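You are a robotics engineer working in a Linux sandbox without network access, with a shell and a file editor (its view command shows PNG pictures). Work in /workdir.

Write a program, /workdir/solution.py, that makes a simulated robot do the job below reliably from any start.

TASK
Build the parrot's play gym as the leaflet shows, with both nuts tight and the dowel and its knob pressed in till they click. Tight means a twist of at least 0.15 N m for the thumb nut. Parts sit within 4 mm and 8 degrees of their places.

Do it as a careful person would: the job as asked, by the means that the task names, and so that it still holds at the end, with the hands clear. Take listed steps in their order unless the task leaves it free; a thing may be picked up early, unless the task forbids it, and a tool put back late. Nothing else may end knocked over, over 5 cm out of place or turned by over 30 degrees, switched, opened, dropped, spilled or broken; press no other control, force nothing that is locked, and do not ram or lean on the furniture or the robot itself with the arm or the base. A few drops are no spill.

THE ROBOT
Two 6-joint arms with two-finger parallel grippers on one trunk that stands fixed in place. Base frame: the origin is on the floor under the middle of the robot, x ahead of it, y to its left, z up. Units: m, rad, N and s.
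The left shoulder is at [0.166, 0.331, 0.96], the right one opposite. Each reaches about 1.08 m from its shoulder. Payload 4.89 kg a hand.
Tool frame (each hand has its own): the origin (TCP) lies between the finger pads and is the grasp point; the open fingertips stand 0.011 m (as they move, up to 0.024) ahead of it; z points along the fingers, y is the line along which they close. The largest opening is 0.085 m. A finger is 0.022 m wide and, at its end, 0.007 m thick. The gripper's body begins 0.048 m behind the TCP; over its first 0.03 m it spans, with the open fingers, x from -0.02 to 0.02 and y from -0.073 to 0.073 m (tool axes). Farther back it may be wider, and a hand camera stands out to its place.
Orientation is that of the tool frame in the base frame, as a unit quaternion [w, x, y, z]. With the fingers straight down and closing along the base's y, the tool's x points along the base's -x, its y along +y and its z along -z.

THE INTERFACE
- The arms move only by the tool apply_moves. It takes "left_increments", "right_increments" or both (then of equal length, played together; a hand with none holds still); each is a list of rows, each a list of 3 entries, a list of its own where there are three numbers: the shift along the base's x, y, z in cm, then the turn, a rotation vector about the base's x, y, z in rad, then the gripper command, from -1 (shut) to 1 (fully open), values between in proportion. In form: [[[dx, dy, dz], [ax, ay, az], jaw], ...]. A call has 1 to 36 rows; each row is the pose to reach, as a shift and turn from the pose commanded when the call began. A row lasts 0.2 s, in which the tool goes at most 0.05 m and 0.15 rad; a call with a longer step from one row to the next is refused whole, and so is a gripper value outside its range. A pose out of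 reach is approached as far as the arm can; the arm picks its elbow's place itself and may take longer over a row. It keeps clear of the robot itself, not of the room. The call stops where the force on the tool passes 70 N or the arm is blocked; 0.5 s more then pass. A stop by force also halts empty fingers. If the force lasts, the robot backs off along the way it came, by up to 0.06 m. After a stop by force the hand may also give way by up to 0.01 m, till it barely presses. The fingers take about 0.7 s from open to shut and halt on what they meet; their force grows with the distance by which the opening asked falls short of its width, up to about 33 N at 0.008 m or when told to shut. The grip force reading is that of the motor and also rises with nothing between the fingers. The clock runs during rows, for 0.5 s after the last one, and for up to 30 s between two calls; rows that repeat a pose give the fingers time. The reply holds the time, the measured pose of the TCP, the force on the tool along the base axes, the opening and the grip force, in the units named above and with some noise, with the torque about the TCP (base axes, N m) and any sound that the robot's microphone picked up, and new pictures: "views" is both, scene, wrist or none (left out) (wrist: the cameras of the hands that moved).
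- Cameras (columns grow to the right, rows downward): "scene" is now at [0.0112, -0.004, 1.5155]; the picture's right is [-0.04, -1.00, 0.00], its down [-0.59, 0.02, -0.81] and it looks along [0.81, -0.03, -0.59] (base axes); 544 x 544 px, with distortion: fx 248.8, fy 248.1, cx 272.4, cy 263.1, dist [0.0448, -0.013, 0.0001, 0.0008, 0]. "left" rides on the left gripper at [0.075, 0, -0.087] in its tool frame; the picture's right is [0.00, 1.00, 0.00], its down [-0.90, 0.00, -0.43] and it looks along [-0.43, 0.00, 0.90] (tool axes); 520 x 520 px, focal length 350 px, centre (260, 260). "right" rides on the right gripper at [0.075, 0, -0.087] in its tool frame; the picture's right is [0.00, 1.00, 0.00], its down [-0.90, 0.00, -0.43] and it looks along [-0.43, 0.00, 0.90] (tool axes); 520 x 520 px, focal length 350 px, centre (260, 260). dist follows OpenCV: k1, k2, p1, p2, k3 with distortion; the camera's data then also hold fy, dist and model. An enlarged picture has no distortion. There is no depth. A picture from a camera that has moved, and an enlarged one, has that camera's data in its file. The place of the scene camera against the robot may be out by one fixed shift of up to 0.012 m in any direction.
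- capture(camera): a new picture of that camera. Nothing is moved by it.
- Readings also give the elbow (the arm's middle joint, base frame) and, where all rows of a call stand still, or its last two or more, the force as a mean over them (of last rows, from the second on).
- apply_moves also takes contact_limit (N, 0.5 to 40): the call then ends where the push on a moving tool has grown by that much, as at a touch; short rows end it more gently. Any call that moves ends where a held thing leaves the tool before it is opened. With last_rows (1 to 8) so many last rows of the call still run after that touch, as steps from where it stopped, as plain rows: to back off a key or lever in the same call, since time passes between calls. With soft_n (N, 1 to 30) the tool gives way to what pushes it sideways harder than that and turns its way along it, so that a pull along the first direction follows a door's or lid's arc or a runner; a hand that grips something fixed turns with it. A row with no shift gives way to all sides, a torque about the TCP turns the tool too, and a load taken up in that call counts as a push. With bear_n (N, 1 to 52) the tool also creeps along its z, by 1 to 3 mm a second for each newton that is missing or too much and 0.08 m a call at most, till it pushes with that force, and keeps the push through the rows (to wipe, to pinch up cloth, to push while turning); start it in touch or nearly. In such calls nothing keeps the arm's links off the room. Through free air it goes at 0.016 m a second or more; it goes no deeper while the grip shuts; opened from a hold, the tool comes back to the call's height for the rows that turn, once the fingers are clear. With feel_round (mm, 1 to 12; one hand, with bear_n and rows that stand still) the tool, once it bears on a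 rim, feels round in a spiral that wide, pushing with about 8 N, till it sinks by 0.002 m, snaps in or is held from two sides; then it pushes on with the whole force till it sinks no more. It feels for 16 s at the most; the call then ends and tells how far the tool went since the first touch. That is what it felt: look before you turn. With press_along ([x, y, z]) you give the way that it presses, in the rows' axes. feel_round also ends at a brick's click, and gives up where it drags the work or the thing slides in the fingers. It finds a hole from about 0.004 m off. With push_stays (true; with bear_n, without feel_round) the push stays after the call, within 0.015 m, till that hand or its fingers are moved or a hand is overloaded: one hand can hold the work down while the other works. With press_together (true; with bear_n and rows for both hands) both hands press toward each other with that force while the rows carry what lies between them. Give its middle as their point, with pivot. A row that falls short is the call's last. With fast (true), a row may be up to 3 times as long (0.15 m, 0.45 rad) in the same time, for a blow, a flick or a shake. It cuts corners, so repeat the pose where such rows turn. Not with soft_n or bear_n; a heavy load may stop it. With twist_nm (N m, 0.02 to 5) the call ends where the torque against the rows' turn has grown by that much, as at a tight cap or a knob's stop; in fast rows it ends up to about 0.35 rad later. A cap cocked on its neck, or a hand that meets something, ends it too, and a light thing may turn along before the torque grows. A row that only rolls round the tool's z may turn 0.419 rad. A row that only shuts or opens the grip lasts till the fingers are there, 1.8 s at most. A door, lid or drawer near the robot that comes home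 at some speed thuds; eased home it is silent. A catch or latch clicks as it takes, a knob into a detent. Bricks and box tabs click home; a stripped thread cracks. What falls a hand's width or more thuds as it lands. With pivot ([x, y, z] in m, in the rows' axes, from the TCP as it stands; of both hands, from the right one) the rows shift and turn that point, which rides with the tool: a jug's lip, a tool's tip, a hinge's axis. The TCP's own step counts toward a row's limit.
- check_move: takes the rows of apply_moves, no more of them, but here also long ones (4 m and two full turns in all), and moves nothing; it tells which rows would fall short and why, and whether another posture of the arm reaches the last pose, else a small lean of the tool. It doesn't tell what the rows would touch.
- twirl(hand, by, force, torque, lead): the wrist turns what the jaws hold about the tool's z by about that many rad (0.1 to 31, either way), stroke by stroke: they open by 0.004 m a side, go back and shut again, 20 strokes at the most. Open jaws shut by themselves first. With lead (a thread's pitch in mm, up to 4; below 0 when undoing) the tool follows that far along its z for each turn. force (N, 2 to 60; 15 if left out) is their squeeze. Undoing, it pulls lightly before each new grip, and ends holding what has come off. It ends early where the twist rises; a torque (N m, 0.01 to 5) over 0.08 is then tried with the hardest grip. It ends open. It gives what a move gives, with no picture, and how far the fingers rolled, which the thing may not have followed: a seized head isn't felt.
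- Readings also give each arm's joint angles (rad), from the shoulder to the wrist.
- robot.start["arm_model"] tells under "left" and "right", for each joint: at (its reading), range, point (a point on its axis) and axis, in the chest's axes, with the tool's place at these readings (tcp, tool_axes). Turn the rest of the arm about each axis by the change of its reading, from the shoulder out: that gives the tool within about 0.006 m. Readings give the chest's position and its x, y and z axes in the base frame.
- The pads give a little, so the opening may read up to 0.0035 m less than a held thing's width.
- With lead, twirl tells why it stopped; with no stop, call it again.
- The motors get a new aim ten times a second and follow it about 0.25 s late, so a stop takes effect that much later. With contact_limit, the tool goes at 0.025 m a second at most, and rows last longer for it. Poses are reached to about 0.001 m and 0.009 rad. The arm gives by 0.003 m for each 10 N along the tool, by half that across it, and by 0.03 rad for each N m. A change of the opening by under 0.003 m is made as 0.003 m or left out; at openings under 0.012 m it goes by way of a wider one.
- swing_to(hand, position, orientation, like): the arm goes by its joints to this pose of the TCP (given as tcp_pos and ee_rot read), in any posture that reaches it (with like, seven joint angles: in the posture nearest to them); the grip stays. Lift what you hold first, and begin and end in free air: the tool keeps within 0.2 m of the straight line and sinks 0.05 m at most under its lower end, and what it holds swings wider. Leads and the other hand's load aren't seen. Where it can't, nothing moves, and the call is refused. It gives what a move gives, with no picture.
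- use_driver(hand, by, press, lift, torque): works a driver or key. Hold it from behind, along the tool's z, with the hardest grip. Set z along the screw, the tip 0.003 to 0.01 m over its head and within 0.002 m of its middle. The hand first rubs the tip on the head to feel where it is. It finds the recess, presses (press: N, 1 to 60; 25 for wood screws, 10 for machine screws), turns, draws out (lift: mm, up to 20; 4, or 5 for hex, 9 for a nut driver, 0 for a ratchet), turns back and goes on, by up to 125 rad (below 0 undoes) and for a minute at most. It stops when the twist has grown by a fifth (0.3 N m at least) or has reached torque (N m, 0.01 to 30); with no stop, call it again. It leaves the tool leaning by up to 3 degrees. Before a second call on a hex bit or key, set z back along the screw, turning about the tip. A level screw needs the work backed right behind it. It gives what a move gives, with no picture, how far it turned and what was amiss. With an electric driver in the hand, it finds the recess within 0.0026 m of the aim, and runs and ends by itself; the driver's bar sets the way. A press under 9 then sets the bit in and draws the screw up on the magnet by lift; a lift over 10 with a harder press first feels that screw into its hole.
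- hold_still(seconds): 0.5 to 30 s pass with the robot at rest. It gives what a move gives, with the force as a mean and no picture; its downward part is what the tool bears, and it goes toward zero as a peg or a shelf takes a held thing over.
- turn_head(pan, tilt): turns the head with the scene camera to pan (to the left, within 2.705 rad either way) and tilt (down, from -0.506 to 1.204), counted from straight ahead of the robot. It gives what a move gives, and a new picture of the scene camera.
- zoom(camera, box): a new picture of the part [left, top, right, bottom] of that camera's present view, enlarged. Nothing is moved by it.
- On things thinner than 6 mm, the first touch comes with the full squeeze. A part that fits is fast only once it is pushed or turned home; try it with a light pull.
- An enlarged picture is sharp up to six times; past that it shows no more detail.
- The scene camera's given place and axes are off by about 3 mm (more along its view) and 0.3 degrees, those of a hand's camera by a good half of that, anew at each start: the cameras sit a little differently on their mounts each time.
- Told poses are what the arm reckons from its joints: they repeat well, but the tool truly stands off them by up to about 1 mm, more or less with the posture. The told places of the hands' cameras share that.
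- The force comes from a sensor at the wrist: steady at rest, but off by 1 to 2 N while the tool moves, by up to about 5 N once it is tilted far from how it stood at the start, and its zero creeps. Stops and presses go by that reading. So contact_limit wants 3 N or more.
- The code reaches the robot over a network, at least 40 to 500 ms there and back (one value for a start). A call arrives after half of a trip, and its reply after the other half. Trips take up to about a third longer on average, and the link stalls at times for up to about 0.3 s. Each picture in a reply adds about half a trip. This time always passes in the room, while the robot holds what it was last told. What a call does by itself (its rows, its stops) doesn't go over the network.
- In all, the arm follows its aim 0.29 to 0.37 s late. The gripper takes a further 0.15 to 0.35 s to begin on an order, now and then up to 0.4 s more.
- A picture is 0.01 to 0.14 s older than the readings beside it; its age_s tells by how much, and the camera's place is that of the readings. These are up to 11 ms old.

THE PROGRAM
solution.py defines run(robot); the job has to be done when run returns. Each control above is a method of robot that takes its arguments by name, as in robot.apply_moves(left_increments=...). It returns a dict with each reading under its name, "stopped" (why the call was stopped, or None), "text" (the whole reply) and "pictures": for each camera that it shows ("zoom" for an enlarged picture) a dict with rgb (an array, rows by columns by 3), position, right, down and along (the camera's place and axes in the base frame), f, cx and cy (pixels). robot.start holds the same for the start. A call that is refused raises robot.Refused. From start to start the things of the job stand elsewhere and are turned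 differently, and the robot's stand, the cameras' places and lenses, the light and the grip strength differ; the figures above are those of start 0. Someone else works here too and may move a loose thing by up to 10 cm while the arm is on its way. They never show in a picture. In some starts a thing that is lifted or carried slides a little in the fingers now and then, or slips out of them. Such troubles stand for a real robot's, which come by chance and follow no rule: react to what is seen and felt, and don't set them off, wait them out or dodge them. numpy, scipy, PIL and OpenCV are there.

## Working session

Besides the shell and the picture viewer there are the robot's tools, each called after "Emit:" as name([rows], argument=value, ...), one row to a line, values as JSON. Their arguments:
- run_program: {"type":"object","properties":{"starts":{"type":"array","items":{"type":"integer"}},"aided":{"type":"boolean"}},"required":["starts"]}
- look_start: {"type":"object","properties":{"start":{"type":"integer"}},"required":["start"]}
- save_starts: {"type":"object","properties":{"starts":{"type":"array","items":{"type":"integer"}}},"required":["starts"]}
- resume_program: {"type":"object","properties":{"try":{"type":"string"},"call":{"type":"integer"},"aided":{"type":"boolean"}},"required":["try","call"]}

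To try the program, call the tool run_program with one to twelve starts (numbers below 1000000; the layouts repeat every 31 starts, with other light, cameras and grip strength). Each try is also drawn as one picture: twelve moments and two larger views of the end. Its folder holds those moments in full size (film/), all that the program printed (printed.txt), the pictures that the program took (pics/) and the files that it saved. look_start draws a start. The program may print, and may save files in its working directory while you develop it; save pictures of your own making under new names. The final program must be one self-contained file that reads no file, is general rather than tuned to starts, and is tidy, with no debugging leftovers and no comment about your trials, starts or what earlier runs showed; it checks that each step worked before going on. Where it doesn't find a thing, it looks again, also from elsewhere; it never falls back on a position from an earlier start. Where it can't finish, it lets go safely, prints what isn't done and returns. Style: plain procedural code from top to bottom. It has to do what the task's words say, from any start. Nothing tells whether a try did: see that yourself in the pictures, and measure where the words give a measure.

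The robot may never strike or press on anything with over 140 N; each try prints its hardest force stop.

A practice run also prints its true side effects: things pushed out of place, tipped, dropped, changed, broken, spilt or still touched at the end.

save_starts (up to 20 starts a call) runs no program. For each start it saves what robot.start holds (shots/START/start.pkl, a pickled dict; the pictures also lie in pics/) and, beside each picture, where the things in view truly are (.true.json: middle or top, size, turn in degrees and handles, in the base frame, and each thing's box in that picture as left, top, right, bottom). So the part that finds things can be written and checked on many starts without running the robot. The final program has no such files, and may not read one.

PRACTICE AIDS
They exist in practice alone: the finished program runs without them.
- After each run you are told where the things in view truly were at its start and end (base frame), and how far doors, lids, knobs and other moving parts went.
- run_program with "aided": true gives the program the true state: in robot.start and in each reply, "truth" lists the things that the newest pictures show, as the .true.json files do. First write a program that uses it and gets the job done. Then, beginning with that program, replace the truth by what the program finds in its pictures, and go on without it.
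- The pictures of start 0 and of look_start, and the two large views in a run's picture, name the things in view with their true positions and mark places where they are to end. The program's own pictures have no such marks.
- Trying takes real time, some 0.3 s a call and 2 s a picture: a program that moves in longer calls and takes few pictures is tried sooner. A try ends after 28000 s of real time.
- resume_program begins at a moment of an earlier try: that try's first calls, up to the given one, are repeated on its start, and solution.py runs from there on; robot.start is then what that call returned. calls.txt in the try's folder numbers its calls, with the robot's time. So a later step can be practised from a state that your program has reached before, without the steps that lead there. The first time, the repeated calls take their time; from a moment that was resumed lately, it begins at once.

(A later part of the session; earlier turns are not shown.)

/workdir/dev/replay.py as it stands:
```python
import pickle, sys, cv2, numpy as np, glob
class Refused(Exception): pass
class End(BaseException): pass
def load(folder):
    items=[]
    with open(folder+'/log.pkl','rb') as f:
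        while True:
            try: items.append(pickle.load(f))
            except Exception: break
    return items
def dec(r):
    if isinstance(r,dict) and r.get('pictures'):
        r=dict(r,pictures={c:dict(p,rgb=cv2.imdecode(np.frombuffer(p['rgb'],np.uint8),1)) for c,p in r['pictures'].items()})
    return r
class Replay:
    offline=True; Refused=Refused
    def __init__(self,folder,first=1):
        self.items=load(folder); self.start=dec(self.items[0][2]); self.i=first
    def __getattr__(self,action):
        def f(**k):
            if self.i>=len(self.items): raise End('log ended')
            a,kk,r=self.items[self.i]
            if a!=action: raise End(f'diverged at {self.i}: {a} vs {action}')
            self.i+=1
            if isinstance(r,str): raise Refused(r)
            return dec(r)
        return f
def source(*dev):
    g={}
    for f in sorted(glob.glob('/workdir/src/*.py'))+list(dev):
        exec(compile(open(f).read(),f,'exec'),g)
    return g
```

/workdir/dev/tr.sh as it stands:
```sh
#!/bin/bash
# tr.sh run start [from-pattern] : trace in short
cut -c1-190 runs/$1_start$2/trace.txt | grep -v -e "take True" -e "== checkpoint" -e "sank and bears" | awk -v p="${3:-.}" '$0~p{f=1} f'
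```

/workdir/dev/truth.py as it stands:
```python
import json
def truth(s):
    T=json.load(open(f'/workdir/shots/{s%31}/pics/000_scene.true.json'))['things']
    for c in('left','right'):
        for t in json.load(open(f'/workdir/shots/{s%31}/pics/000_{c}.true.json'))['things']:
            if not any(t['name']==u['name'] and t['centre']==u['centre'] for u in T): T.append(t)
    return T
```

```bash
cd /workdir; dev/tr.sh 024 10 "plan left post" | cut -c1-175 | grep -v " stock" | head -36; ls runs/024_start10/ck | sort -n | head -12 | tr '\n' ' '; grep -n "^def \|^if __" dev/dry.py
```

```text
[51 141s] plan left post left c1.3 t20 a-7 undr s0.757 -> t20 a-2 undr s0.702  grip [ -2.   0. 145.] (0s)
[53 147s]  sight left post True d(-0.2 -0.3 0.0 | 0.0 0.0 0.2) ERR(1.2 -0.9 0.6 t0)
[58 162s]   text: heard: thud
[58 162s] DROP left post row 10 of 13 (907 196 889 y-2 l0)
[59 164s] MISHAP in play the left post has slipped out of the fingers
[65 178s]  confirm scene ['(963 237 752 y-2 l90)'] -> (962 236 752 y-2 l90) 0.80 flat ['0.80']
[65 178s]  locate left post True (962 236 752 y-2 l90) None ERR(0.3 -0.8 0.6 t90)
[65 178s] plan left post None
[65 178s] plan SHIFT left post None
[65 178s] plan ASKEW left post None
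[67 191s]  base True d(1.8 0.8 0.0 | 0.0 0.0 -0.1) ERR(0.6 -0.5 1.1 t0)
[71 202s]  drag False F[-2.5  2.   1. ] T[-0.11 -0.11 -0.27] o53.2
[74 206s]  base True d(-4.2 -0.2 0.0 | 0.0 0.0 -0.4) ERR(0.8 -1.2 1.1 t0)
[74 206s]  drawn near d(47.0 -18.8 0.0 | 0.0 0.0 -0.5) ERR(0.8 -1.2 1.1 t0) 0.943
[74 206s] plan left post None
[74 206s] plan SHIFT left post None
[74 206s] plan ASKEW left post None
[74 206s] MISHAP in fetch there is no grip for the left post
[80 227s]  confirm scene ['(963 237 752 y-2 l90)', '(963 237 752 y-2 l90)'] -> (962 236 752 y-2 l90) 0.96 flat ['0.95', '0.96']
[80 227s]  locate left post True (962 236 752 y-2 l90) None ERR(0.2 -0.6 0.6 t90)
[80 227s] plan left post None
[80 227s] plan SHIFT left post None
[80 227s] plan ASKEW left post None
[80 227s] MISHAP in fetch there is no grip for the left post
[86 252s]  confirm scene ['(963 237 752 y-2 l90)', '(963 237 752 y-2 l90)'] -> (962 236 752 y-2 l90) 0.93 flat ['0.93', '0.92']
[86 252s]  locate left post True (962 236 752 y-2 l90) None ERR(0.3 -0.8 0.6 t90)
[86 252s] plan left post None
[86 252s] plan SHIFT left post None
[86 252s] plan ASKEW left post None
[86 252s] MISHAP in fetch there is no grip for the left post
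[92 277s]  confirm scene ['(963 237 752 y-2 l90)', '(963 237 752 y-2 l90)'] -> (962 236 752 y-2 l90) 0.94 flat ['0.94', '0.94']
[92 277s]  locate left post True (962 236 752 y-2 l90) None ERR(0.1 -0.5 0.6 t90)
[92 277s] plan left post None
[92 277s] plan SHIFT left post None
[92 277s] plan ASKEW left post None
[92 277s] MISHAP in fetch there is no grip for the left post
33.pkl 51.pkl 59.pkl 74.pkl 80.pkl 86.pkl 92.pkl 98.pkl 139.pkl 170.pkl 172.pkl 187.pkl 7:def put_tool(hand,T):
10:def layout(s):
37:def desc(hand,T):
39:def disturb(s,what,out):
52:def plot(path='dev/a.png'):
61:if __name__=='__main__':
```

```bash
cd /workdir && ls && ls dev src && wc -l src/*.py && cat dev/cfg.json && cat dev/build.py
```

```text
dev
pics
runs
shots
solution.py
src
start0
dev:
a.png
a.py
b.png
build.py
cal1.pkl
calviews.py
cfg.json
col1.py
col2.py
d1.py
d2.py
drop.py
dry.py
dry2.py
e1.py
e2.py
e3.py
e4.py
e5.py
ed.py
ev_hand.py
ev_survey.py
fail_0_15.pkl
fail_1_16.pkl
fail_1_25.pkl
fail_1_3.pkl
fail_2_22.pkl
fail_2_6.pkl
fing.py
g.py
g1.py
g2.py
geofit.py
geofit2.py
grab.py
head.py
jumps.py
leaf.pkl
lib0.py
m1.png
m1.py
m2.py
mont.py
pic.py
rec.py
replay.py
seatmap.py
showfail.py
src_016
src_018
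src_020
src_022
src_024
t1.py
t2.py
t_base.py
t_board.py
t_hand.py
t_lean.py
t_mate.py
t_nut.py
t_route.py
t_sight.py
t_steps.py
t_surv2.py
t_survey.py
t_x.py
tint.py
top.py
tr.sh
trace.py
truth.py
unused.py
wall.py
x.py

src:
00_head.py
10_geometry.py
20_parts.py
25_kit.py
30_vision.py
40_motion.py
50_finding.py
60_survey.py
70_planning.py
75_looking.py
80_handling.py
85_fitting.py
90_job.py
    44 src/00_head.py
   174 src/10_geometry.py
    93 src/20_parts.py
    69 src/25_kit.py
   184 src/30_vision.py
   289 src/40_motion.py
   192 src/50_finding.py
   194 src/60_survey.py
   247 src/70_planning.py
   285 src/75_looking.py
   176 src/80_handling.py
   189 src/85_fitting.py
   155 src/90_job.py
  2291 total
{"drop": {"*": 0.4}, "seed": 11}
"""build.py [dev file ...] : writes solution.py from src/, with dev files appended."""
import glob, sys
text = "".join(open(f).read() for f in sorted(glob.glob('/workdir/src/*.py'))).rstrip() + "\n"
for f in sys.argv[1:]:
    text += "\n\n" + open(f).read()
open('/workdir/solution.py', 'w').write(text)
compile(text, 'solution.py', 'exec')
print(text.count("\n"), "lines")
```

```bash
cd /workdir && cat src/70_planning.py
```

```text
# ---------------------------------------------------------------- choosing grips

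@functools.lru_cache(maxsize=None)
def grips(kind_name):
    """The ways to hold a kind of part: tool poses in the part's frame, their widths and their costs."""
    shape, found = shapes()[kind_name], []
    aside = 2 if kind_name == "nut" else 7           # a nut's knurled rim creeps off the edge of a pad
    offsets = np.array(list(itertools.product((0, -aside, aside), [0], (3.5, 5, 7, 11, 17))))
    pad = box(np.arange(-10, 11, 2.5), (1, -1), -np.arange(1, 37, 2.5))
    for point, closing, width, extra in KINDS[kind_name]["pinches"]:
        down = unit(closing * closing[2] - Z)
        for angle in range(-180, 180, 10):
            start = frame(np.cross(closing, down), closing, down, np.array(point) * MM) @ spin(Y, angle)
            touch, bite = [depth_outside(shape, apply(start, (offsets[:, None] + pad * [1, y, 1]).reshape(-1, 3) * MM))
                           .min(1).reshape(len(offsets), -1) < 0 for y in (width / 2 - 0.4, width / 2 + 0.9)]
            for offset, touched in zip(offsets[~bite.any(1)], touch[~bite.any(1)]):
                if touched.sum() >= 4:
                    spread = np.sqrt(pad[touched][:, [0, 2]].var(0).sum())
                    found.append((start @ pose(offset * MM - Z * reach_of_tips(width * MM)), width * MM,
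                                  extra + 4 / (spread + 0.5) + 0.03 * abs(offset[0]) + 1.5 / offset[2]))
    return [np.array(column) for column in zip(*found)]


def grips_of(name):
    """The ways to hold a part; while it is held, only the one."""
    thing = THINGS[name]
    if thing["hand"] is None:
        return grips(thing["kind"])
    return inverse(thing["in_hand"])[None], np.array([thing["width"]]), np.zeros(1)


def pose_costs(hand, at, lift):
    """How awkward tool poses are, from which the tool must also rise by lift; inf where out of reach."""
    stance = posture(hand, at)
    stretch = np.maximum(stance["stretch"], posture(hand, shifted(at, Z * lift))["stretch"])
    tilt = np.degrees(np.arccos(np.clip(-at[..., 2, 2], -1, 1)))
    cost = ((tilt / 50) ** 2 + np.maximum(0, stretch - 0.775) / 0.04 + 0.15 * np.abs(stance["roll"])
            + 0.8 * np.maximum(0, at[..., 2, 0]))
    return np.where((stretch < MAX_STRETCH - 0.002) & (tilt < 76), cost, np.inf)


def foreseen(name, meanwhile=True):
    """What will stand about when this part's turn comes; with meanwhile, also what stands about until then."""
    earlier = [part for part in ORDER[:ORDER.index(name)] if not THINGS[part]["done"]]
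    return (solids([name] + ([] if meanwhile else earlier))
            + [(THINGS[part]["shape"], seat_pose(part), 0.0) for part in earlier])


def site(name, T, lift, others, skew=0):
    """A pose among other solids at which the part is to be taken or left, with a first cost of each grip and turn.

    With a skew (degrees) the fingers come down that far askew, and turn the part as they close."""
    thing, (held, widths, _) = THINGS[name], grips_of(name)
    gripped, gap = turned(T, Z * np.radians(skew), apply(T, thing["shape"]["middle"])), FINGER_GAP + 0.6 * MM * abs(skew)
    flips = KINDS[thing["kind"]]["flips"][:None if lean(T) > 45 or thing["hand"] else 1]
    at = np.vstack([gripped @ KINDS[thing["kind"]]["turns"] @ flip for flip in flips])[None] @ held[:, None]
    lowest = (at[..., 2, 3] + reach_of_tips(widths)[:, None] * at[..., 2, 2] - 0.011 * np.abs(at[..., 2, 0])
              - ((widths[:, None] + gap) / 2 + 0.007) * np.abs(at[..., 2, 1]))
    floor = apply(T, thing["shape"]["cloud"])[:, 2].min()
    if thing["kind"] in ("perch", "rung"):
        floor = level_under(at[..., :3, 3] + 0.02 * at[..., :3, 2])
    over_floor = (lowest - floor) / MM
    usable = (over_floor > 1.5) & (at[..., 2, 2] < -0.2)
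    costs = {hand: np.full(usable.shape, np.inf) for hand in HANDS}
    for hand in [thing["hand"]] if thing["hand"] else HANDS:
        costs[hand][usable] = pose_costs(hand, at[usable], lift) + 0.5 * np.maximum(0, 2.5 - over_floor[usable])
    return dict(name=name, T=T, gripped=gripped, gap=gap, lift=lift, others=others, at=at, costs=costs, hovers={})


def way_out(hand, at, opening, part, others, spare=AMPLE_ROOM):
    """A clear way for the open hand from the part: the pose where it ends and its clearance."""
    best = (None, 0.0)
    for way in (-at[:3, 2], unit(Z - at[:3, 2]), Z):
        least = spare
        for distance in np.arange(0.012, 0.2, 0.012):
            U = shifted(at, way * distance)
            least = hand_room(hand, U, opening, others, least) if in_reach(hand, U) else 0.0
            if least <= best[1] or min(room(shape, U, part, 2 * MM) for shape in hand_shapes(in_mm(opening))) < 2 * MM:
                break
            if distance > 0.03 and all(hand_room(hand, U, o, part + others, 0.01) >= 0.01 for o in (0.0, opening)):
                best = U, least
                break
        if best[1] >= spare:
            break
    return best


def access(hand, place, at, width):
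    """For the tool pose at which a part is held at a site: where the empty hand hovers, and the least clearance."""
    opening, others, shape = width + place["gap"], place["others"], THINGS[place["name"]]["shape"]
    part, gripped = [(shape, place["T"], 0.0)], [(shape, place["gripped"], 0.0)]
    if (room(hand_shapes(in_mm(width))[1], at, gripped, 2 * MM) < 2 * MM
            or min(room(piece, at, part, 2 * MM) for piece in hand_shapes(in_mm(opening))) < 2 * MM):
        return None, 0.0
    spare = hand_room(hand, at, opening, others, AMPLE_ROOM)
    for height in np.linspace(0, place["lift"], int(place["lift"] / 0.015) + 2):
        if spare > LEAST_ROOM:
            spare = hand_room(hand, shifted(at, Z * height), width, others, spare)
    return way_out(hand, at, opening, part, others, spare) if spare > LEAST_ROOM else (None, 0.0)


def check_site(place, hand, grip, turn):
    """Add to a first cost what the lack of room makes of it."""
    hover, spare = access(hand, place, place["at"][grip, turn], grips_of(place["name"])[1][grip])
    place["hovers"][hand, grip, turn] = hover
    place["costs"][hand][grip, turn] += (AMPLE_ROOM - spare) / (3 * MM) if spare > LEAST_ROOM else np.inf


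def totals(source, target):
    own = grips_of(source["name"])[2]
    return np.array([own + source["costs"][hand].min(1) + target["costs"][hand].min(1) for hand in HANDS])


def choose_grip(source, target, patience=8000):
    """The best hand and grip to bring the part from one site to the other, or None."""
    _, widths, own = grips_of(source["name"])
    total, best = totals(source, target), None
    for count in range(patience):
        side, grip = np.unravel_index(total.argmin(), total.shape)
        if total[side, grip] >= (best["cost"] - 0.01 * count if best else np.inf):
            break
        hand = HANDS[side]
        keys = [(hand, grip, place["costs"][hand][grip].argmin()) for place in (source, target)]
        unchecked = [(place, key) for place, key in zip((source, target), keys) if key not in place["hovers"]]
        if unchecked:
            check_site(unchecked[-1][0], *unchecked[-1][1])
            total[side, grip] = own[grip] + source["costs"][hand][grip].min() + target["costs"][hand][grip].min()
        else:
            best = dict(hand=hand, cost=total[side, grip], width=widths[grip], source=source, target=target,
                        hover=source["hovers"][keys[0]], take=source["at"][keys[0][1:]],
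                        leave=target["at"][keys[1][1:]])
    return best


def free_spots(name, others, count):
    """Roomy places on the table or on the bare base, where both hands can get at a part."""
    spots = box(np.arange(0.6, 0.95, 0.025), np.arange(-0.35, 0.36, 0.025), [0])
    spots[:, 2] = level_under(spots)
    spare = np.array([cv2.pointPolygonTest(JOB["table outline"], tuple(spot[:2]), True) - 0.03 for spot in spots])
    for shape, T, _ in others:
        rim = cv2.convexHull(apply(T, shape["cloud"])[:, :2].astype(np.float32))
        apart = np.array([-cv2.pointPolygonTest(rim, tuple(spot[:2]), True) for spot in spots])
        spare = np.minimum(spare, np.abs(apart) if shape is shapes()["base"] else apart)
    base = THINGS["base"]
    if THINGS[name]["shape"]["size"] < 0.05:
        holes = apply(base["T"], base["shape"]["points"][base["shape"]["owner"] < 0])
        spare = np.minimum(spare, np.linalg.norm(spots[:, None, :2] - holes[:, :2], axis=2).min(1) + 0.005)
    spare[np.linalg.norm(apply(inverse(base["T"]), spots)[:, None, :2] / MM - CUP_HOLES, axis=2).min(1) < 25] = 0
    far = np.hypot(spots[:, 0] - 0.06, np.abs(spots[:, 1]) + 0.42)
    worth, chosen = np.where(spare > 0.022, np.minimum(spare, 0.045) - 0.12 * far, -np.inf), []
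    while len(chosen) < count and worth.max() > -np.inf:
        chosen.append(spots[worth.argmax()])
        worth[np.linalg.norm(spots - chosen[-1], axis=1) < 0.06] = -np.inf
    return chosen


def rest_sites(name):
    """Sites at which the part can be laid down for a while."""
    thing, others = THINGS[name], foreseen(name)
    if name == "perch":
        for y in (-0.02, 0.01, -0.06):
            T = THINGS["base"]["T"] @ pose((-0.07, y, BASE_TOP * MM)) @ spin(Z, 90)
            if room(thing["shape"], shifted(T, Z * 0.006), others, 0.005) >= 0.005:
                yield site(name, T, LIFT_OFF, others)
    ways = resting(thing)[1:] if thing["kind"] in ("post", "dowel") else [
        way for way in resting(thing, thing["kind"] == "side") if lean(way[0]) < lean(thing["T"]) + 45]
    for spot, (rest, period) in itertools.product(free_spots(name, others, 6), ways):
        for yaw in np.arange(0, period or 1, 30):
            T = pose(spot) @ spin(Z, yaw) @ rest
            feet = apply(T, thing["shape"]["cloud"])
            steady = (level_under(feet) == spot[2]).all() and all(on_table(p, 0.03) for p in feet[::1 + len(feet) // 40])
            if steady and room(thing["shape"], shifted(T, Z * 0.008), others, 0.007) >= 0.007:
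                yield site(name, T, LIFT_OFF, others)


def seat_pose(name, height=0.0):
    """Where the part belongs, raised by a height, going by how the base and its mates truly stand."""
    thing, base = THINGS[name], THINGS["base"]["T"]
    T = base @ shifted(thing["seat"], Z * height)
    mates = [THINGS[mate] for mate in thing["mates"]]
    if not mates or not all(mate["done"] for mate in mates):
        return T
    anchors = [(thing["seat"][0, 3], mate["seat"][1, 3], thing["seat"][2, 3] + height) for mate in mates]
    found = np.array([apply(mate["T"] @ inverse(mate["seat"]), anchor) for mate, anchor in zip(mates, anchors)])
    yaw = np.degrees(np.arctan2(*(found[0] - found[-1])[1::-1])) - 90 if len(mates) > 1 else heading(T)
    return pose([*found.mean(0)[:2], T[2, 3]]) @ spin(Z, yaw)


def plan_detour(name, source, seat, best=None):
    """A plan that lays the part down where a better grip can be had, if that beats the best so far."""
    bounds = [(totals(source, rest).min() + totals(rest, seat).min(), rest) for rest in rest_sites(name)]
    for bound, rest in sorted(bounds, key=lambda pair: pair[0])[:25]:
        if bound >= (best["cost"] - (not best["final"]) if best else np.inf):
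            break
        first = choose_grip(source, rest, 800)
        second = first and choose_grip(rest, seat, 800)
        if second and (best is None or first["cost"] + second["cost"] < best["cost"]):
            best = dict(first, final=False, cost=first["cost"] + second["cost"])
    return best


def plan_shift(name, source=None):
    """A plan that lays the part down in the open and as near to upright as can be, to go on from there."""
    def bound(rest):
        return totals(source or rest, rest).min() + lean(rest["T"]) / 15

    plans = (choose_grip(source or rest, rest, 800) for rest in sorted(rest_sites(name), key=bound)[:25])
    return next((dict(plan, final=False) for plan in plans if plan), None)


def seat_site(name):
    """The part's seat as a site; a nut's grip has to leave the arm a good swing clockwise."""
    seat = site(name, seat_pose(name), THINGS[name]["entry"] + HOVER, foreseen(name, meanwhile=False))
    for costs in seat["costs"].values() if THINGS[name]["kind"] == "nut" else ():
        ahead = np.cumprod([np.roll(costs < np.inf, k, axis=1) for k in range(8)], axis=0).sum(0)
        costs[:] = np.where(ahead > 3, costs + 0.25 * (8 - ahead), np.inf)
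    return seat


def source_site(name, others):
    thing = THINGS[name]
    return site(name, thing["T"], thing["entry"] + HOVER if thing["on"] else LIFT_OFF, others)


def plan_move(name, others, straight=True):
    """How to fetch the part from among these solids to its seat, or else to a place from where that can be done."""
    source, seat = source_site(name, others), seat_site(name)
    best = choose_grip(source, seat) if straight else None
    best = best and dict(best, final=True)
    if best is None or best["cost"] > AWKWARD:
        best = plan_detour(name, source, seat, best)
    return best


def plan_askew(name):
    """A plan that brings a loose part into the open although the fingers can't get square to it."""
    thing, others = THINGS[name], solids([name])
    for skew in () if thing["on"] else (15, -15, 30, -30, 40, -40, 50, -50):
        source = site(name, thing["T"], LIFT_OFF, others, skew)
        free = all(room(thing["shape"], shifted(T, Z * 3 * MM), others, MM) >= MM
                   for T in line(thing["T"], source["gripped"]))
        plan = free and choose_grip(source, source, 800) and plan_shift(name, source)
        if plan:
            return plan
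    return None
```

```bash
cd /workdir && cat src/90_job.py src/80_handling.py
```

```text
# ---------------------------------------------------------------- the job

def fetch(name):
    """Pick the part up with a grip that takes it to its seat, or else bring it nearer to that; True if it is held."""
    thing = THINGS[name]
    if thing["T"] is None:
        thing["sought"] = False
        raise Mishap(f"the {name} is nowhere to be seen")
    plan = plan_move(name, solids([name])) or plan_shift(name, source_site(name, solids([name]))) or plan_askew(name)
    if plan:
        if take(name, plan) and not plan["final"]:
            lay_down(name, plan["target"]["T"])
    elif not slide_base(lambda T: -room(thing["shape"], thing["T"], [(shapes()["base"], T, 0.0)], 0.03)):
        for near in THINGS.values():
            if near["T"] is not None and not near["on"] and near["kind"] in KINDS:
                near["doubt"] = np.linalg.norm((near["T"] - thing["T"])[:3, 3]) < 0.08
        raise Mishap(f"there is no grip for the {name}")
    return thing["hand"] is not None


def seated(name):
    """Whether the part is in its seat, and wants no more than to be made fast."""
    thing = THINGS[name]
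    return (thing["on"] == "base" and short_of_seat(name) < thing["stop"] + 0.0028
            and (thing["stop"] > 0 or np.linalg.norm(turn_between(thing["T"], seat_pose(name))) < np.radians(6)))


def check_seat(name):
    """Make sure that the part is at home: by its click if it has one, else by looking."""
    thing = THINGS[name]
    if thing["kind"] in ("dowel", "knob") and thing["fast"]:
        thing["T"] = seat_pose(name)
        return
    at_hand = [hand for hand in HANDS if gap_between(tool(hand), PARKED[hand]) > 0.5]
    if not (at_hand and inspect(look(at_hand[0]), name)):
        view = look_at(apply(seat_pose(name), thing["shape"]["skin"]))
        if not (view and inspect(view, name)):
            thing["fast"] = False
            raise Mishap(f"the {name} is not at home in its seat")
    if thing["stop"] > 0 and not thing["fast"]:
        raise Mishap(f"the {name} is not fast")


def advance(name, mishaps):
    """Bring the part one stage nearer to being built in; True once it is seen to be."""
    thing = THINGS[name]
    if thing["hand"]:
        seat = seat_site(name)
        plan = mishaps % 2 and choose_grip(seat, seat)
        if not plan:
            put_aside(name)
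            return False
        regard_as(name, plan)
    elif not seated(name) and not fetch(name):
        return False
    if thing["hand"]:
        insert(name)
    if thing["hand"] or not thing["fast"]:
        make_fast(name)
    check_seat(name)
    if thing["kind"] in ("dowel", "knob"):
        attempt(true_up, name)
    return True


def fetch_early(name):
    """Bring a loose part nearer now if the parts that go in before it would bar the way to it."""
    thing = THINGS[name]
    for _ in range(6):
        try:
            if thing["hand"]:
                put_aside(name)
            if thing["on"] or thing["T"] is None:
                return
            later = plan_move(name, foreseen(name, meanwhile=False))
            if later and later["cost"] < AWKWARD:
                return
            plan = plan_move(name, solids([name]), straight=False)
            if not later:
                plan = plan or plan_askew(name)
            if not plan or later and plan["cost"] + 2 > later["cost"]:
                return
            if take(name, plan):
                lay_down(name, plan["target"]["T"])
                return
        except Mishap as mishap:
            print(mishap)
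            take_stock()


def build_in(name):
    """Keep at a part until it is built in; False if mishaps keep that from it."""
    mishaps = 0
    for _ in range(16):
        try:
            if advance(name, mishaps):
                THINGS[name]["done"] = True
                return True
        except Mishap as mishap:
            print(mishap)
            mishaps += 1
            if mishaps > 7:
                break
            take_stock()
    return False


def draw_base_near():
    if remoteness(THINGS["base"]["T"]) > LONG_REACH:
        slide_base(remoteness)


def build():
    survey()
    attempt(draw_base_near)
    for name in ORDER:
        fetch_early(name)
    for _ in range(len(ORDER) + 8):
        JOB["tiles"] = take_stock()
        attempt(draw_base_near)
        undone = [name for name in ORDER if not THINGS[name]["done"]]
        if not undone or not build_in(undone[0]):
            return


def set_down_here(name):
    """Lower the held part onto whatever is under it, and let go."""
    hand = THINGS[name]["hand"]
    drop = apply(THINGS[name]["T"], THINGS[name]["shape"]["cloud"])[:, 2].min() - JOB["table"]
    feel_along(hand, line(tool(hand), shifted(tool(hand), -Z * drop), 0.004), 4)
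    let_go(hand, name)


def clear_away():
    """Lay down what is still held and take the hands out of the way."""
    for hand in HANDS:
        for lay in (put_aside, set_down_here):
            if held_by(hand):
                attempt(lay, held_by(hand))
        attempt(park, hand)


def attempt(step, *arguments):
    try:
        step(*arguments)
    except (Mishap, JOB["robot"].Refused) as trouble:
        print(trouble)


def run(robot):
    set_up(robot)
    attempt(build)
    clear_away()
    undone = [name for name in ORDER if not THINGS[name]["done"]]
    print("Not built in: " + ", ".join(undone) if undone else "The play gym is built.")
# ---------------------------------------------------------------- taking and placing

def feel_along(hand, poses, limit):
    """Run through poses until the tool meets something; True if it did."""
    return play(hand, poses, contact_limit=limit) is not None


def take(name, plan):
    """Pick the part up; False if it lies otherwise than was planned for."""
    hand, thing, source = plan["hand"], THINGS[name], plan["source"]
    opening = plan["width"] + source["gap"]
    JOB["jaw"][hand] = min(opening, JOB["jaw"][hand])
    travel(hand, plan["hover"])
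    if not sight(look(hand), name):
        thing["doubt"] = THINGS[thing["on"] or name]["doubt"] = True
        raise Mishap(f"the {name} is not where it was")
    change = thing["T"] @ inverse(source["T"])
    at, hover = change @ plan["take"], change @ plan["hover"]
    if gap_between(at, plan["take"]) > 0.04:
        source = dict(source, T=thing["T"], gripped=change @ source["gripped"], others=solids([name]))
        if not in_reach(hand, at) or access(hand, source, at, plan["width"])[0] is None:
            return False
    JOB["jaw"][hand] = opening
    glide(hand, line(tool(hand), hover) + [hover] * 2)
    if not feel_along(hand, line(hover, at, 0.005) + [at], 7):
        set_jaw(hand, 0.0)
    width = float(reading(hand, "opening"))
    if JOB["jaw"][hand] == 0 and -0.004 < width - plan["width"] < 0.002:
        thing.update(hand=hand, width=width,
                     in_hand=inverse(tool(hand)) @ at @ inverse(plan["leave"]) @ plan["target"]["T"])
        if not feel_along(hand, line(at, shifted(at, Z * source["lift"]), 0.004), 18):
            thing["on"] = None
            return True
    thing.update(hand=None, doubt=True)
    set_jaw(hand, opening)
    go_straight(hand, hover)
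    raise Mishap(f"the fingers did not get the {name} up")


def size_up(hand, name, built_in):
    """Measure the held part, and what it is to go onto, in one picture."""
    thing, view = THINGS[name], look(hand)
    fit_in_hand(view, name)
    held = [(thing["shape"], thing["T"], MM)]
    if built_in and not fit_base(view, held):
        raise Mishap("the base is not where it was")
    for mate in thing["mates"] if built_in else ():
        fit_mate(view, mate, held)


def line_up(hand, name, goal, height, built_in):
    """Carry the part to a height over its goal, with a look on the way in case it has slid down."""
    thing = THINGS[name]
    travel(hand, drawn_in(hand, goal(height + SLIDE) @ inverse(thing["in_hand"])))
    size_up(hand, name, built_in)
    for allowed in (0.002, 0.002, 0.0025, 0.003):
        T = goal(height) @ inverse(thing["in_hand"])
        JOB["aim"][hand] = tool(hand)
        if not in_reach(hand, shifted(T, -0.003 * T[:3, 2])):
            raise Mishap(f"the {name} has shifted too far in the fingers")
        over = shifted(T, Z * max(0.0, tool(hand)[2, 3] - T[2, 3]) / 2)
        if feel_along(hand, line(tool(hand), over, 0.005) + line(over, T, 0.005) + [T], 6):
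            go_straight(hand, shifted(tool(hand), Z * 0.015))
        size_up(hand, name, built_in)
        if farthest(thing["shape"], goal(height), thing["T"]) < allowed:
            return
    raise Mishap(f"the {name} cannot be lined up")


def lower(hand, name, goal, top, entry, limit):
    """Lower the part towards its goal until it meets something; returns how far it stays short."""
    thing, heights, height = THINGS[name], [top, top], top
    while height > -4 * MM:
        height -= 1.3 * MM if height < 6 * MM or -5 * MM < height - entry < 3 * MM else 3.5 * MM
        heights.append(height)
    feel_along(hand, [goal(height) @ inverse(thing["in_hand"]) for height in heights], limit)
    return thing["T"][2, 3] - goal(0.0)[2, 3]


def let_go(hand, name):
    """Open the fingers and draw the hand away from the part."""
    thing = THINGS[name]
    thing.update(hand=None, last=thing["T"])
    opening = thing["width"] + FINGER_GAP
    set_jaw(hand, opening)
    away = way_out(hand, tool(hand), opening, [(thing["shape"], thing["T"], 0.0)], solids([name]))[0]
    go_straight(hand, shifted(tool(hand), -0.05 * tool(hand)[:3, 2]) if away is None else away, 0.012)


def lay_down(name, T):
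    """Put the held part down at a resting pose."""
    thing, hand = THINGS[name], THINGS[name]["hand"]

    def goal(height):
        return shifted(T, Z * height)

    line_up(hand, name, goal, HOVER, False)
    lower(hand, name, goal, HOVER, 0.0, 3.5)
    let_go(hand, name)
    thing["T"] = T


def regard_as(name, plan):
    """Of the held part's like turns, go by the one that the plan has chosen."""
    THINGS[name]["in_hand"] = inverse(plan["leave"]) @ plan["target"]["T"]
    check_hold(plan["hand"])


def put_aside(name):
    """Lay the held part down wherever its grip allows."""
    plan = plan_shift(name)
    if plan is None:
        raise Mishap(f"there is no place to lay the {name} down")
    regard_as(name, plan)
    lay_down(name, plan["target"]["T"])


def remoteness(T):
    """How far the farther post stands from the shoulder on its side, with the base at the pose T."""
    holes = apply(T, np.c_[POST_HOLES, (0, 0)] * MM)
    return max(EASY_REACH, *np.hypot(holes[:, 0] - 0.06, np.abs(holes[:, 1]) - 0.42))


def best_shift(cost, others):
    """A clear shift of the base that lowers the cost of its pose without crowding other things much; or None."""
    shape, start = THINGS["base"]["shape"], THINGS["base"]["T"]
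    berth = max(MM, room(shape, start, others, 0.007) - MM)

    def burden(shift):
        T = shifted(start, shift)
        return cost(T) + 0.2 * np.linalg.norm(shift) - sum(room(shape, T, [solid], 0.025) for solid in others)

    shifts = [(burden(shift), *shift) for shift in box(np.arange(-0.1, 0.05, 0.01), np.arange(-0.08, 0.09, 0.01), [0])
              if cost(shifted(start, shift)) < cost(start) - 0.012]
    worst = burden(0 * X) - 0.008
    return next((np.array(shift) for value, *shift in sorted(shifts) if value < worst
                 and all(room(shape, T, others, berth) >= berth for T in line(start, shifted(start, shift), 0.008))), None)


def on_strip(pitch):
    """The tool pose with a fingertip in each of the base's two slots."""
    tips = np.array([*np.mean(LADDER_SLOTS, 0), BASE_TOP - 5.5 + 11 * np.sin(np.radians(pitch))]) * MM
    return THINGS["base"]["T"] @ pointing(tips, 0, pitch) @ pose(-Z * reach_of_tips(STRIP))


def slide_base(cost):
    """Slide the base to a pose of less cost, held by the strip between its empty slots; False if that can't be done."""
    base, opening = THINGS["base"], STRIP + 0.0055
    riders = [name for name in ORDER if THINGS[name]["on"] == "base"]
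    others = solids(["base", *riders])
    shift = None if any(THINGS[name]["kind"] == "side" for name in riders) else best_shift(cost, others)
    holds = [] if shift is None else [
        (pose_costs(hand, on_strip(pitch), 0.08), hand, pitch) for hand in HANDS for pitch in range(0, 40, 5)
        if all(in_reach(hand, T) and hand_room(hand, T, opening, others, 0.005) >= 0.005
               for T in line(on_strip(pitch), shifted(on_strip(pitch), shift), 0.015))]
    if not holds or min(holds)[0] == np.inf:
        return False
    _, hand, pitch = min(holds)
    JOB["jaw"][hand] = opening
    travel(hand, shifted(on_strip(pitch), Z * 0.04))
    if not fit_base(look(hand)):
        raise Mishap("the base is not where it was")
    go_straight(hand, shifted(on_strip(pitch), Z * 0.012), 0.01)
    feel_along(hand, line(tool(hand), on_strip(pitch), 0.002) + [on_strip(pitch)], 5)
    set_jaw(hand, 0.0)
    at = tool(hand)
    if abs(reading(hand, "opening") - STRIP) < 0.004:
        feel_along(hand, line(at, shifted(at, shift), 0.004) + [shifted(at, shift)], 25)
        settle("base", shifted(base["T"], (tool(hand) - at)[:3, 3] * [1, 1, 0]))
    set_jaw(hand, opening)
    go_straight(hand, shifted(tool(hand), Z * 0.04), 0.01)
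    if not fit_base(look(hand)):
        raise Mishap("the base has not come along")
    return True
```

```bash
cd /workdir && cat dev/trace.py dev/t_steps.py dev/rec.py dev/tr.sh
```

```text
import json as _js
_CFG = _js.load(open("/workdir/dev/cfg.json")) if "_CFG" not in globals() else _CFG
_LOG = None
def _say(*a):
    global _LOG
    line = "[%d %.0fs] " % (JOB["robot"].n + JOB.get("n0", 0), JOB["reading"]["time_s"]) + " ".join(str(x) for x in a)
    if type(JOB["robot"]._r).__name__ == "Replay":
        print(line); return
    if _LOG is None:
        _LOG = open("trace.txt", "w"); open("cfg_used.json", "w").write(_js.dumps(_CFG))
    _LOG.write(line + "\n"); _LOG.flush()
def _d(A, B):
    """B against A: shift mm, turn deg"""
    return "d(%.1f %.1f %.1f | %.1f %.1f %.1f)" % (*((B[:3, 3] - A[:3, 3]) * 1000), *np.degrees(turn_between(A, B)))
def _desc(hand, T):
    f = T[:3, 2]
    return "t%.0f a%.0f %s s%.3f" % (np.degrees(np.arccos(min(1, -f[2]))), np.degrees(np.arctan2(f[1], f[0])), 'over' if T[2, 0] > 0.05 else 'undr', posture(hand, T)['stretch'])
def _wrap(name, after, before=None):
    if name not in globals(): return
    f = globals()[name]
    def g(*a, **k):
        s = before(*a, **k) if before else None
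        try:
            r = f(*a, **k)
        except Mishap as e:
            if not getattr(e, "told", False):
                e.told = True; _say("MISHAP in", name, e)
            raise
        if after: after(r, s, *a, **k)
        return r
    globals()[name] = g
def _save(tag):
    if type(JOB["robot"]._r).__name__ == "Replay": return
    _os.makedirs("ck", exist_ok=True)
    _pk.dump((THINGS, {k: v for k, v in JOB.items() if k not in ("robot", "reading")}, JOB["robot"].n), open("ck/%d.pkl" % (JOB["robot"].n + JOB.get("n0", 0)), "wb"))
    _say("== checkpoint", tag)
def _plan(p, s, name, *a, **k):
    _say("plan", name, None if p is None else "%s c%.1f %s -> %s %s grip %s (%.0fs)" % (p["hand"], p["cost"], _desc(p["hand"], p["take"]), _desc(p["hand"], p["leave"]), "" if p["final"] else "STAGE" + _p(p["target"]["T"]), ((inverse(p["target"]["T"]) @ p["leave"])[:3, 3] * 1000).round(), _tm.process_time() - s))
_wrap("plan_move", lambda p, s, *a, **k: JOB.get("quiet") or _plan(p, s, *a, **k), lambda *a, **k: _tm.process_time())
_wrap("fetch_early", lambda p, s, name: JOB.pop("quiet"), lambda name: JOB.update(quiet=True))
_wrap("take", None, lambda name, plan: JOB.get("quiet") and _plan(plan, _tm.process_time(), "EARLY " + name))
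_wrap("plan_askew", lambda p, s, name: _say("plan ASKEW", name, p and p["source"]["gap"]))
_wrap("see_top", lambda r, s, name: _say(" top off", name, (1000 * r).round(1)))
_wrap("has_moved", lambda r, s, name, tiles: r and _say(" has moved", name, _true(name)))
_wrap("thread_on", lambda r, s, hand, name: _say(" threaded", r, "calls", JOB["robot"].n - s, _force(hand), "short %.1f of %.1f" % (1000 * short_of_seat(name), 1000 * THINGS[name]["entry"])), lambda *a: JOB["robot"].n)
_wrap("sight", lambda r, s, view, name: _say(" sight", name, r, _d(s, THINGS[name]["T"]), _true(name)), lambda view, name: THINGS[name]["T"])
_NM = {'base': 'play gym base', 'post': 'perch post', 'perch': 'long perch', 'side': 'ladder side', 'cup': 'feed cup', 'nut': 'thumb nut'}
def _true(name):
    """believed less true (aided tries)"""
    t = THINGS[name]
    if not JOB.get("truth") or t["T"] is None: return ""
    c = [u for u in JOB["truth"] if u["name"] == _NM.get(t["kind"]) or (t["kind"] not in _NM and (t["colour"] in u["name"] or t["kind"] in ("dowel", "knob")) and (t["kind"] in u["name"] or t["kind"] == "hexagon"))]
    if not c: return "true?"
    m = apply(t["T"], t["shape"]["middle"])
    u = min(c, key=lambda u: np.linalg.norm(m - u["centre"]))
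    return "ERR(%.1f %.1f %.1f t%s)" % (*((m - u["centre"]) * 1000), u["tilt"])
_LAST = {}
_wrap("likeliest", lambda r, s, fits: _LAST.update(fits=fits))
_wrap("likeness", lambda r, s, name, *a, **k: _LAST.setdefault("like", []).append((name, *r)))
_wrap("fit_in_hand", lambda r, s, view, name: _say(" in hand", " ".join("%.2f" % f[1] for f in _LAST["fits"]), _d(s, THINGS[name]["T"]), _true(name)), lambda view, name: view["tool"] @ THINGS[name]["in_hand"])
_wrap("fit_base", lambda r, s, *a: (not r or gap_between(s, THINGS["base"]["T"]) > 0.02) and _say(" base", r, _d(s, THINGS["base"]["T"]), _true("base")), lambda *a: THINGS["base"]["T"])
_wrap("fit_mate", lambda r, s, view, name, *a, **k: (gap_between(s, THINGS[name]["T"]) > 0.07 or name == 'dowel' and s is not THINGS[name]['T']) and _say(" mate", name, _d(s, THINGS[name]["T"]), "lean %.2f" % lean(THINGS[name]["T"])), lambda view, name, *a, **k: THINGS[name]["T"])
def _force(hand): return "F%s T%s o%.1f" % (reading(hand, "wrist_force").round(1), reading(hand, "wrist_torque").round(2), reading(hand, "opening") * 1000)
_wrap("lower", lambda r, s, hand, name, *a: _say(" lower short %.1f" % (r * 1000), "dF", (reading(hand, "wrist_force") - s).round(1), "stopped" if JOB["reading"]["stopped"] else "-"), lambda hand, *a: reading(hand, "wrist_force"))
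_wrap("take", lambda r, s, name, plan: _say(" take", r, _force(plan["hand"])))
def _insp(r, s, view, name):
    fits = [f[1:] for f in _LAST["like"]]
    T, sc = max(fits, key=lambda f: f[1] + 0.05 * (f is fits[0]))
    _say(" inspect", name, r, "%.2f (rival %.2f)" % (sc, max([0] + [f[1] for f in fits if abs(f[0][2, 3] - T[2, 3]) > 0.002])), _d(seat_pose(name), T), _true(name))
_wrap("inspect", _insp, lambda *a: _LAST.update(like=[]))
def _m(name, T): return "None" if T is None else "(%.0f %.0f %.0f y%.0f l%.0f)" % (*(apply(T, THINGS[name]["shape"]["middle"]) * 1000), heading(T), lean(T))
_wrap("confirm", lambda r, s, name, guesses, first: _say(" confirm", first["camera"], [_m(name, T) for T in guesses], "->", _m(name, r[0]), "%.2f" % r[1], "flat", ["%.2f" % f[1] for f in _LAST["fits"][:len(guesses)]]))
_wrap("take_stock", lambda r, s: _say(" stock"), lambda: _LAST.update(like=[]))
_wrap("plan_shift", lambda p, s, name, *a: _plan(p, s, "SHIFT " + name), lambda *a: _tm.process_time())
_wrap("learn_cameras", lambda r, s, *a: _say("cameras", r, _true("base")))
_wrap("bear_down", lambda r, s, hand, force, *a, **k: _say(" bear", force, k, _d(s, tool(hand)), _force(hand), "short %.1f" % (1000 * short_of_seat(held_by(hand))) if held_by(hand) else ""), lambda hand, *a, **k: tool(hand))
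_wrap("tighten", lambda r, s, hand, name: _say(" tight", r, "after %d calls" % (JOB["robot"].n - s), _force(hand), "short %.1f" % (1000 * short_of_seat(name))), lambda *a: JOB["robot"].n)
_wrap("locate", lambda r, s, name, *a: _say(" locate", name, r, _m(name, THINGS[name]["T"]), THINGS[name]["on"], _true(name)))
_wrap("locate_board", lambda r, s, name: _say(" locate board", name, _p(THINGS[name]["T"]), _true(name)))
_wrap("slide_base", lambda r, s, c: s is not THINGS["base"]["T"] and _say(" drawn near", _d(s, THINGS["base"]["T"]), _true("base"), "%.3f" % remoteness(THINGS["base"]["T"])), lambda c: THINGS["base"]["T"])
_wrap("feel_along", lambda r, s, hand, poses, limit: limit == 25 and _say(" drag", r, _force(hand)))
_wrap("build_in", None, lambda name: _save(name))
_wrap("take_stock", None, lambda: any(t["T"] is None or t["doubt"] for t in THINGS.values()) and _save("stock"))
for _n in ("advance", "travel", "glide", "play", "insert", "lay_down", "line_up", "make_fast", "fetch", "put_aside"): _wrap(_n, None)
_call0 = call
def call(action, **k):
    r = _call0(action, **k)
    if r.get("truth"): JOB["truth"] = r["truth"]["things"] if isinstance(r["truth"], dict) else r["truth"]
    extra = [l for l in r.get("text", "").split("\n") if not l.startswith(("left_", "right_", "time_s", "chest", "head pan", "taken", "left joints", "right joints", "truth")) and "as much as was asked" not in l and l != r.get("stopped")]
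    if extra and action not in ("capture", "zoom", "turn_head"): _say("  text:", " / ".join(extra)[:300])
    if r.get("stopped") and "asked" not in r["stopped"]: _say("  STOP", r["stopped"])
    return r
def _begin(robot):
    """Set up, from a checkpoint if the config names one; True if resumed."""
    robot = _Rec(robot)
    if not _CFG.get("load"):
        _set_up0(robot); return False
    things, job, n = _pk.load(open(_CFG["load"], "rb"))
    THINGS.clear(); THINGS.update(things); JOB.clear(); JOB.update(job)
    for t in THINGS.values():
        if t["kind"] in shapes(): t["shape"] = shapes()[t["kind"]]
    JOB.setdefault("clicked", False); JOB.setdefault("free force", {})
    for name, kind_name, colour, seat, mates, entry in leaflet_steps():
        THINGS[name].update(seat=pose((seat + BASE_TOP * Z) * MM), mates=mates, entry=entry * MM, stop=STOPS.get(kind_name, 0) * MM)
    JOB.update(robot=robot, n0=n + job.get("n0", 0), reading=robot.start)
    if "left_tcp_pos" not in robot.start: call("hold_still", seconds=0.5)
    return True
_set_up0 = set_up

def _sj(r, s, hand, opening):
    if s is not None: _say("  twist drop %.2f" % (s - reading(hand, "wrist_torque")[2]))
_wrap("set_jaw", _sj, lambda hand, opening: reading(hand, "wrist_torque")[2] if JOB.pop("twisted", None) and opening > 0 else None)
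_play0 = play
def play(hand, poses, **k):
    r = _play0(hand, poses, **k)
    if r and "twist_nm" in k: JOB["twisted"] = True
    return r

# ---- faults on purpose, to practise the recovery
_travel0 = travel
def travel(hand, goal):
    name = held_by(hand)
    if name is None or not _CFG.get("drop") or goal is PARKED[hand] or THINGS[name].get("dropped"): return _travel0(hand, goal)
    rng = JOB.setdefault("rng", np.random.default_rng([_CFG.get("seed", 0), int(abs(JOB["robot"].start["left_tcp_pos"][0]) * 1e4)]))
    THINGS[name]["dropped"] = True
    if rng.random() > _CFG["drop"].get(THINGS[name]["kind"], _CFG["drop"].get("*", 0)): return _travel0(hand, goal)
    park(other(hand))
    poses = route(hand, goal)
    if poses is None: return _travel0(hand, goal)
    k = int(rng.integers(0, max(1, min(len(poses), 33) - 2)))
    aim = tool(hand); wide = float(np.clip(2 * (THINGS[name]["width"] + 0.012) / FULL_OPENING - 1, -1, 1))
    part = (poses + poses[-1:] * 4)[:k + 4]
    rows = [[(100 * (T[:3, 3] - aim[:3, 3])).tolist(), turn_between(aim, T).tolist(), -1.0 if i < k else wide] for i, T in enumerate(part)]
    call("apply_moves", **{hand + "_increments": rows[:36]})
    JOB["aim"][hand] = tool(hand)
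    _say("DROP", name, "row %d of %d" % (k, len(poses)), _m(name, tool(hand) @ THINGS[name]["in_hand"]))
    set_jaw(hand, 0.0)
    return _travel0(hand, goal)
_run0, _build_in0 = run, build_in
def set_up(robot): _set_up0(robot)
_GROUPS = [ORDER[:5], ORDER[5:11], ORDER[11:18], ORDER[18:19], ORDER[19:]]
def build_in(name):
    if name == _CFG.get("until"): return False
    if name in _CFG.get("skip", []):
        ORDER.remove(name); return True
    if _build_in0(name): return True
    _say("GAVE UP", name); _save(name); print("gave up", name)
    if not _CFG.get("drop"): return False
    if THINGS[name]["hand"]: put_aside(name)
    group = next(g for g in _GROUPS if name in g)
    for n in group[group.index(name):]:
        if n in ORDER: ORDER.remove(n)
    return True
def run(robot):
    try:
        _run0(_Rec(robot))
    except Exception:
        print(_tb.format_exc()[-600:])
globals().update(_CFG.get("set", {}))
import pickle as _pk, time as _tm, traceback as _tb, os as _os
np.set_printoptions(precision=4, suppress=True, linewidth=170)
class _Rec:
    """Records every call so that a try can be replayed offline."""
    def __init__(self, robot):
        self._r = robot; self.start = robot.start; self.Refused = robot.Refused; self.n = 0
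        self._f = None if type(robot).__name__ == "Replay" else open("log.pkl", "wb")
        self._put(("start", {}, robot.start))
    def _put(self, item):
        if self._f:
            a, k, r = item
            if isinstance(r, dict) and r.get("pictures"):
                r = dict(r, pictures={c: dict(p, rgb=cv2.imencode(".png", p["rgb"])[1].tobytes()) for c, p in r["pictures"].items()})
            _pk.dump((a, k, r), self._f); self._f.flush()
    def __getattr__(self, action):
        def f(**k):
            try:
                r = getattr(self._r, action)(**k)
            except self.Refused as e:
                self._put((action, k, "REFUSED " + str(e))); raise
            self.n += 1
            self._put((action, k, r)); return r
        return f
def _p(T):
    return "None" if T is None else "(%.1f %.1f %.1f y%.1f l%.1f)" % (*(T[:3, 3] * 1000), heading(T), lean(T))
#!/bin/bash
# tr.sh run start [from-pattern] : trace in short
cut -c1-190 runs/$1_start$2/trace.txt | grep -v -e "take True" -e "== checkpoint" -e "sank and bears" | awk -v p="${3:-.}" '$0~p{f=1} f'
```

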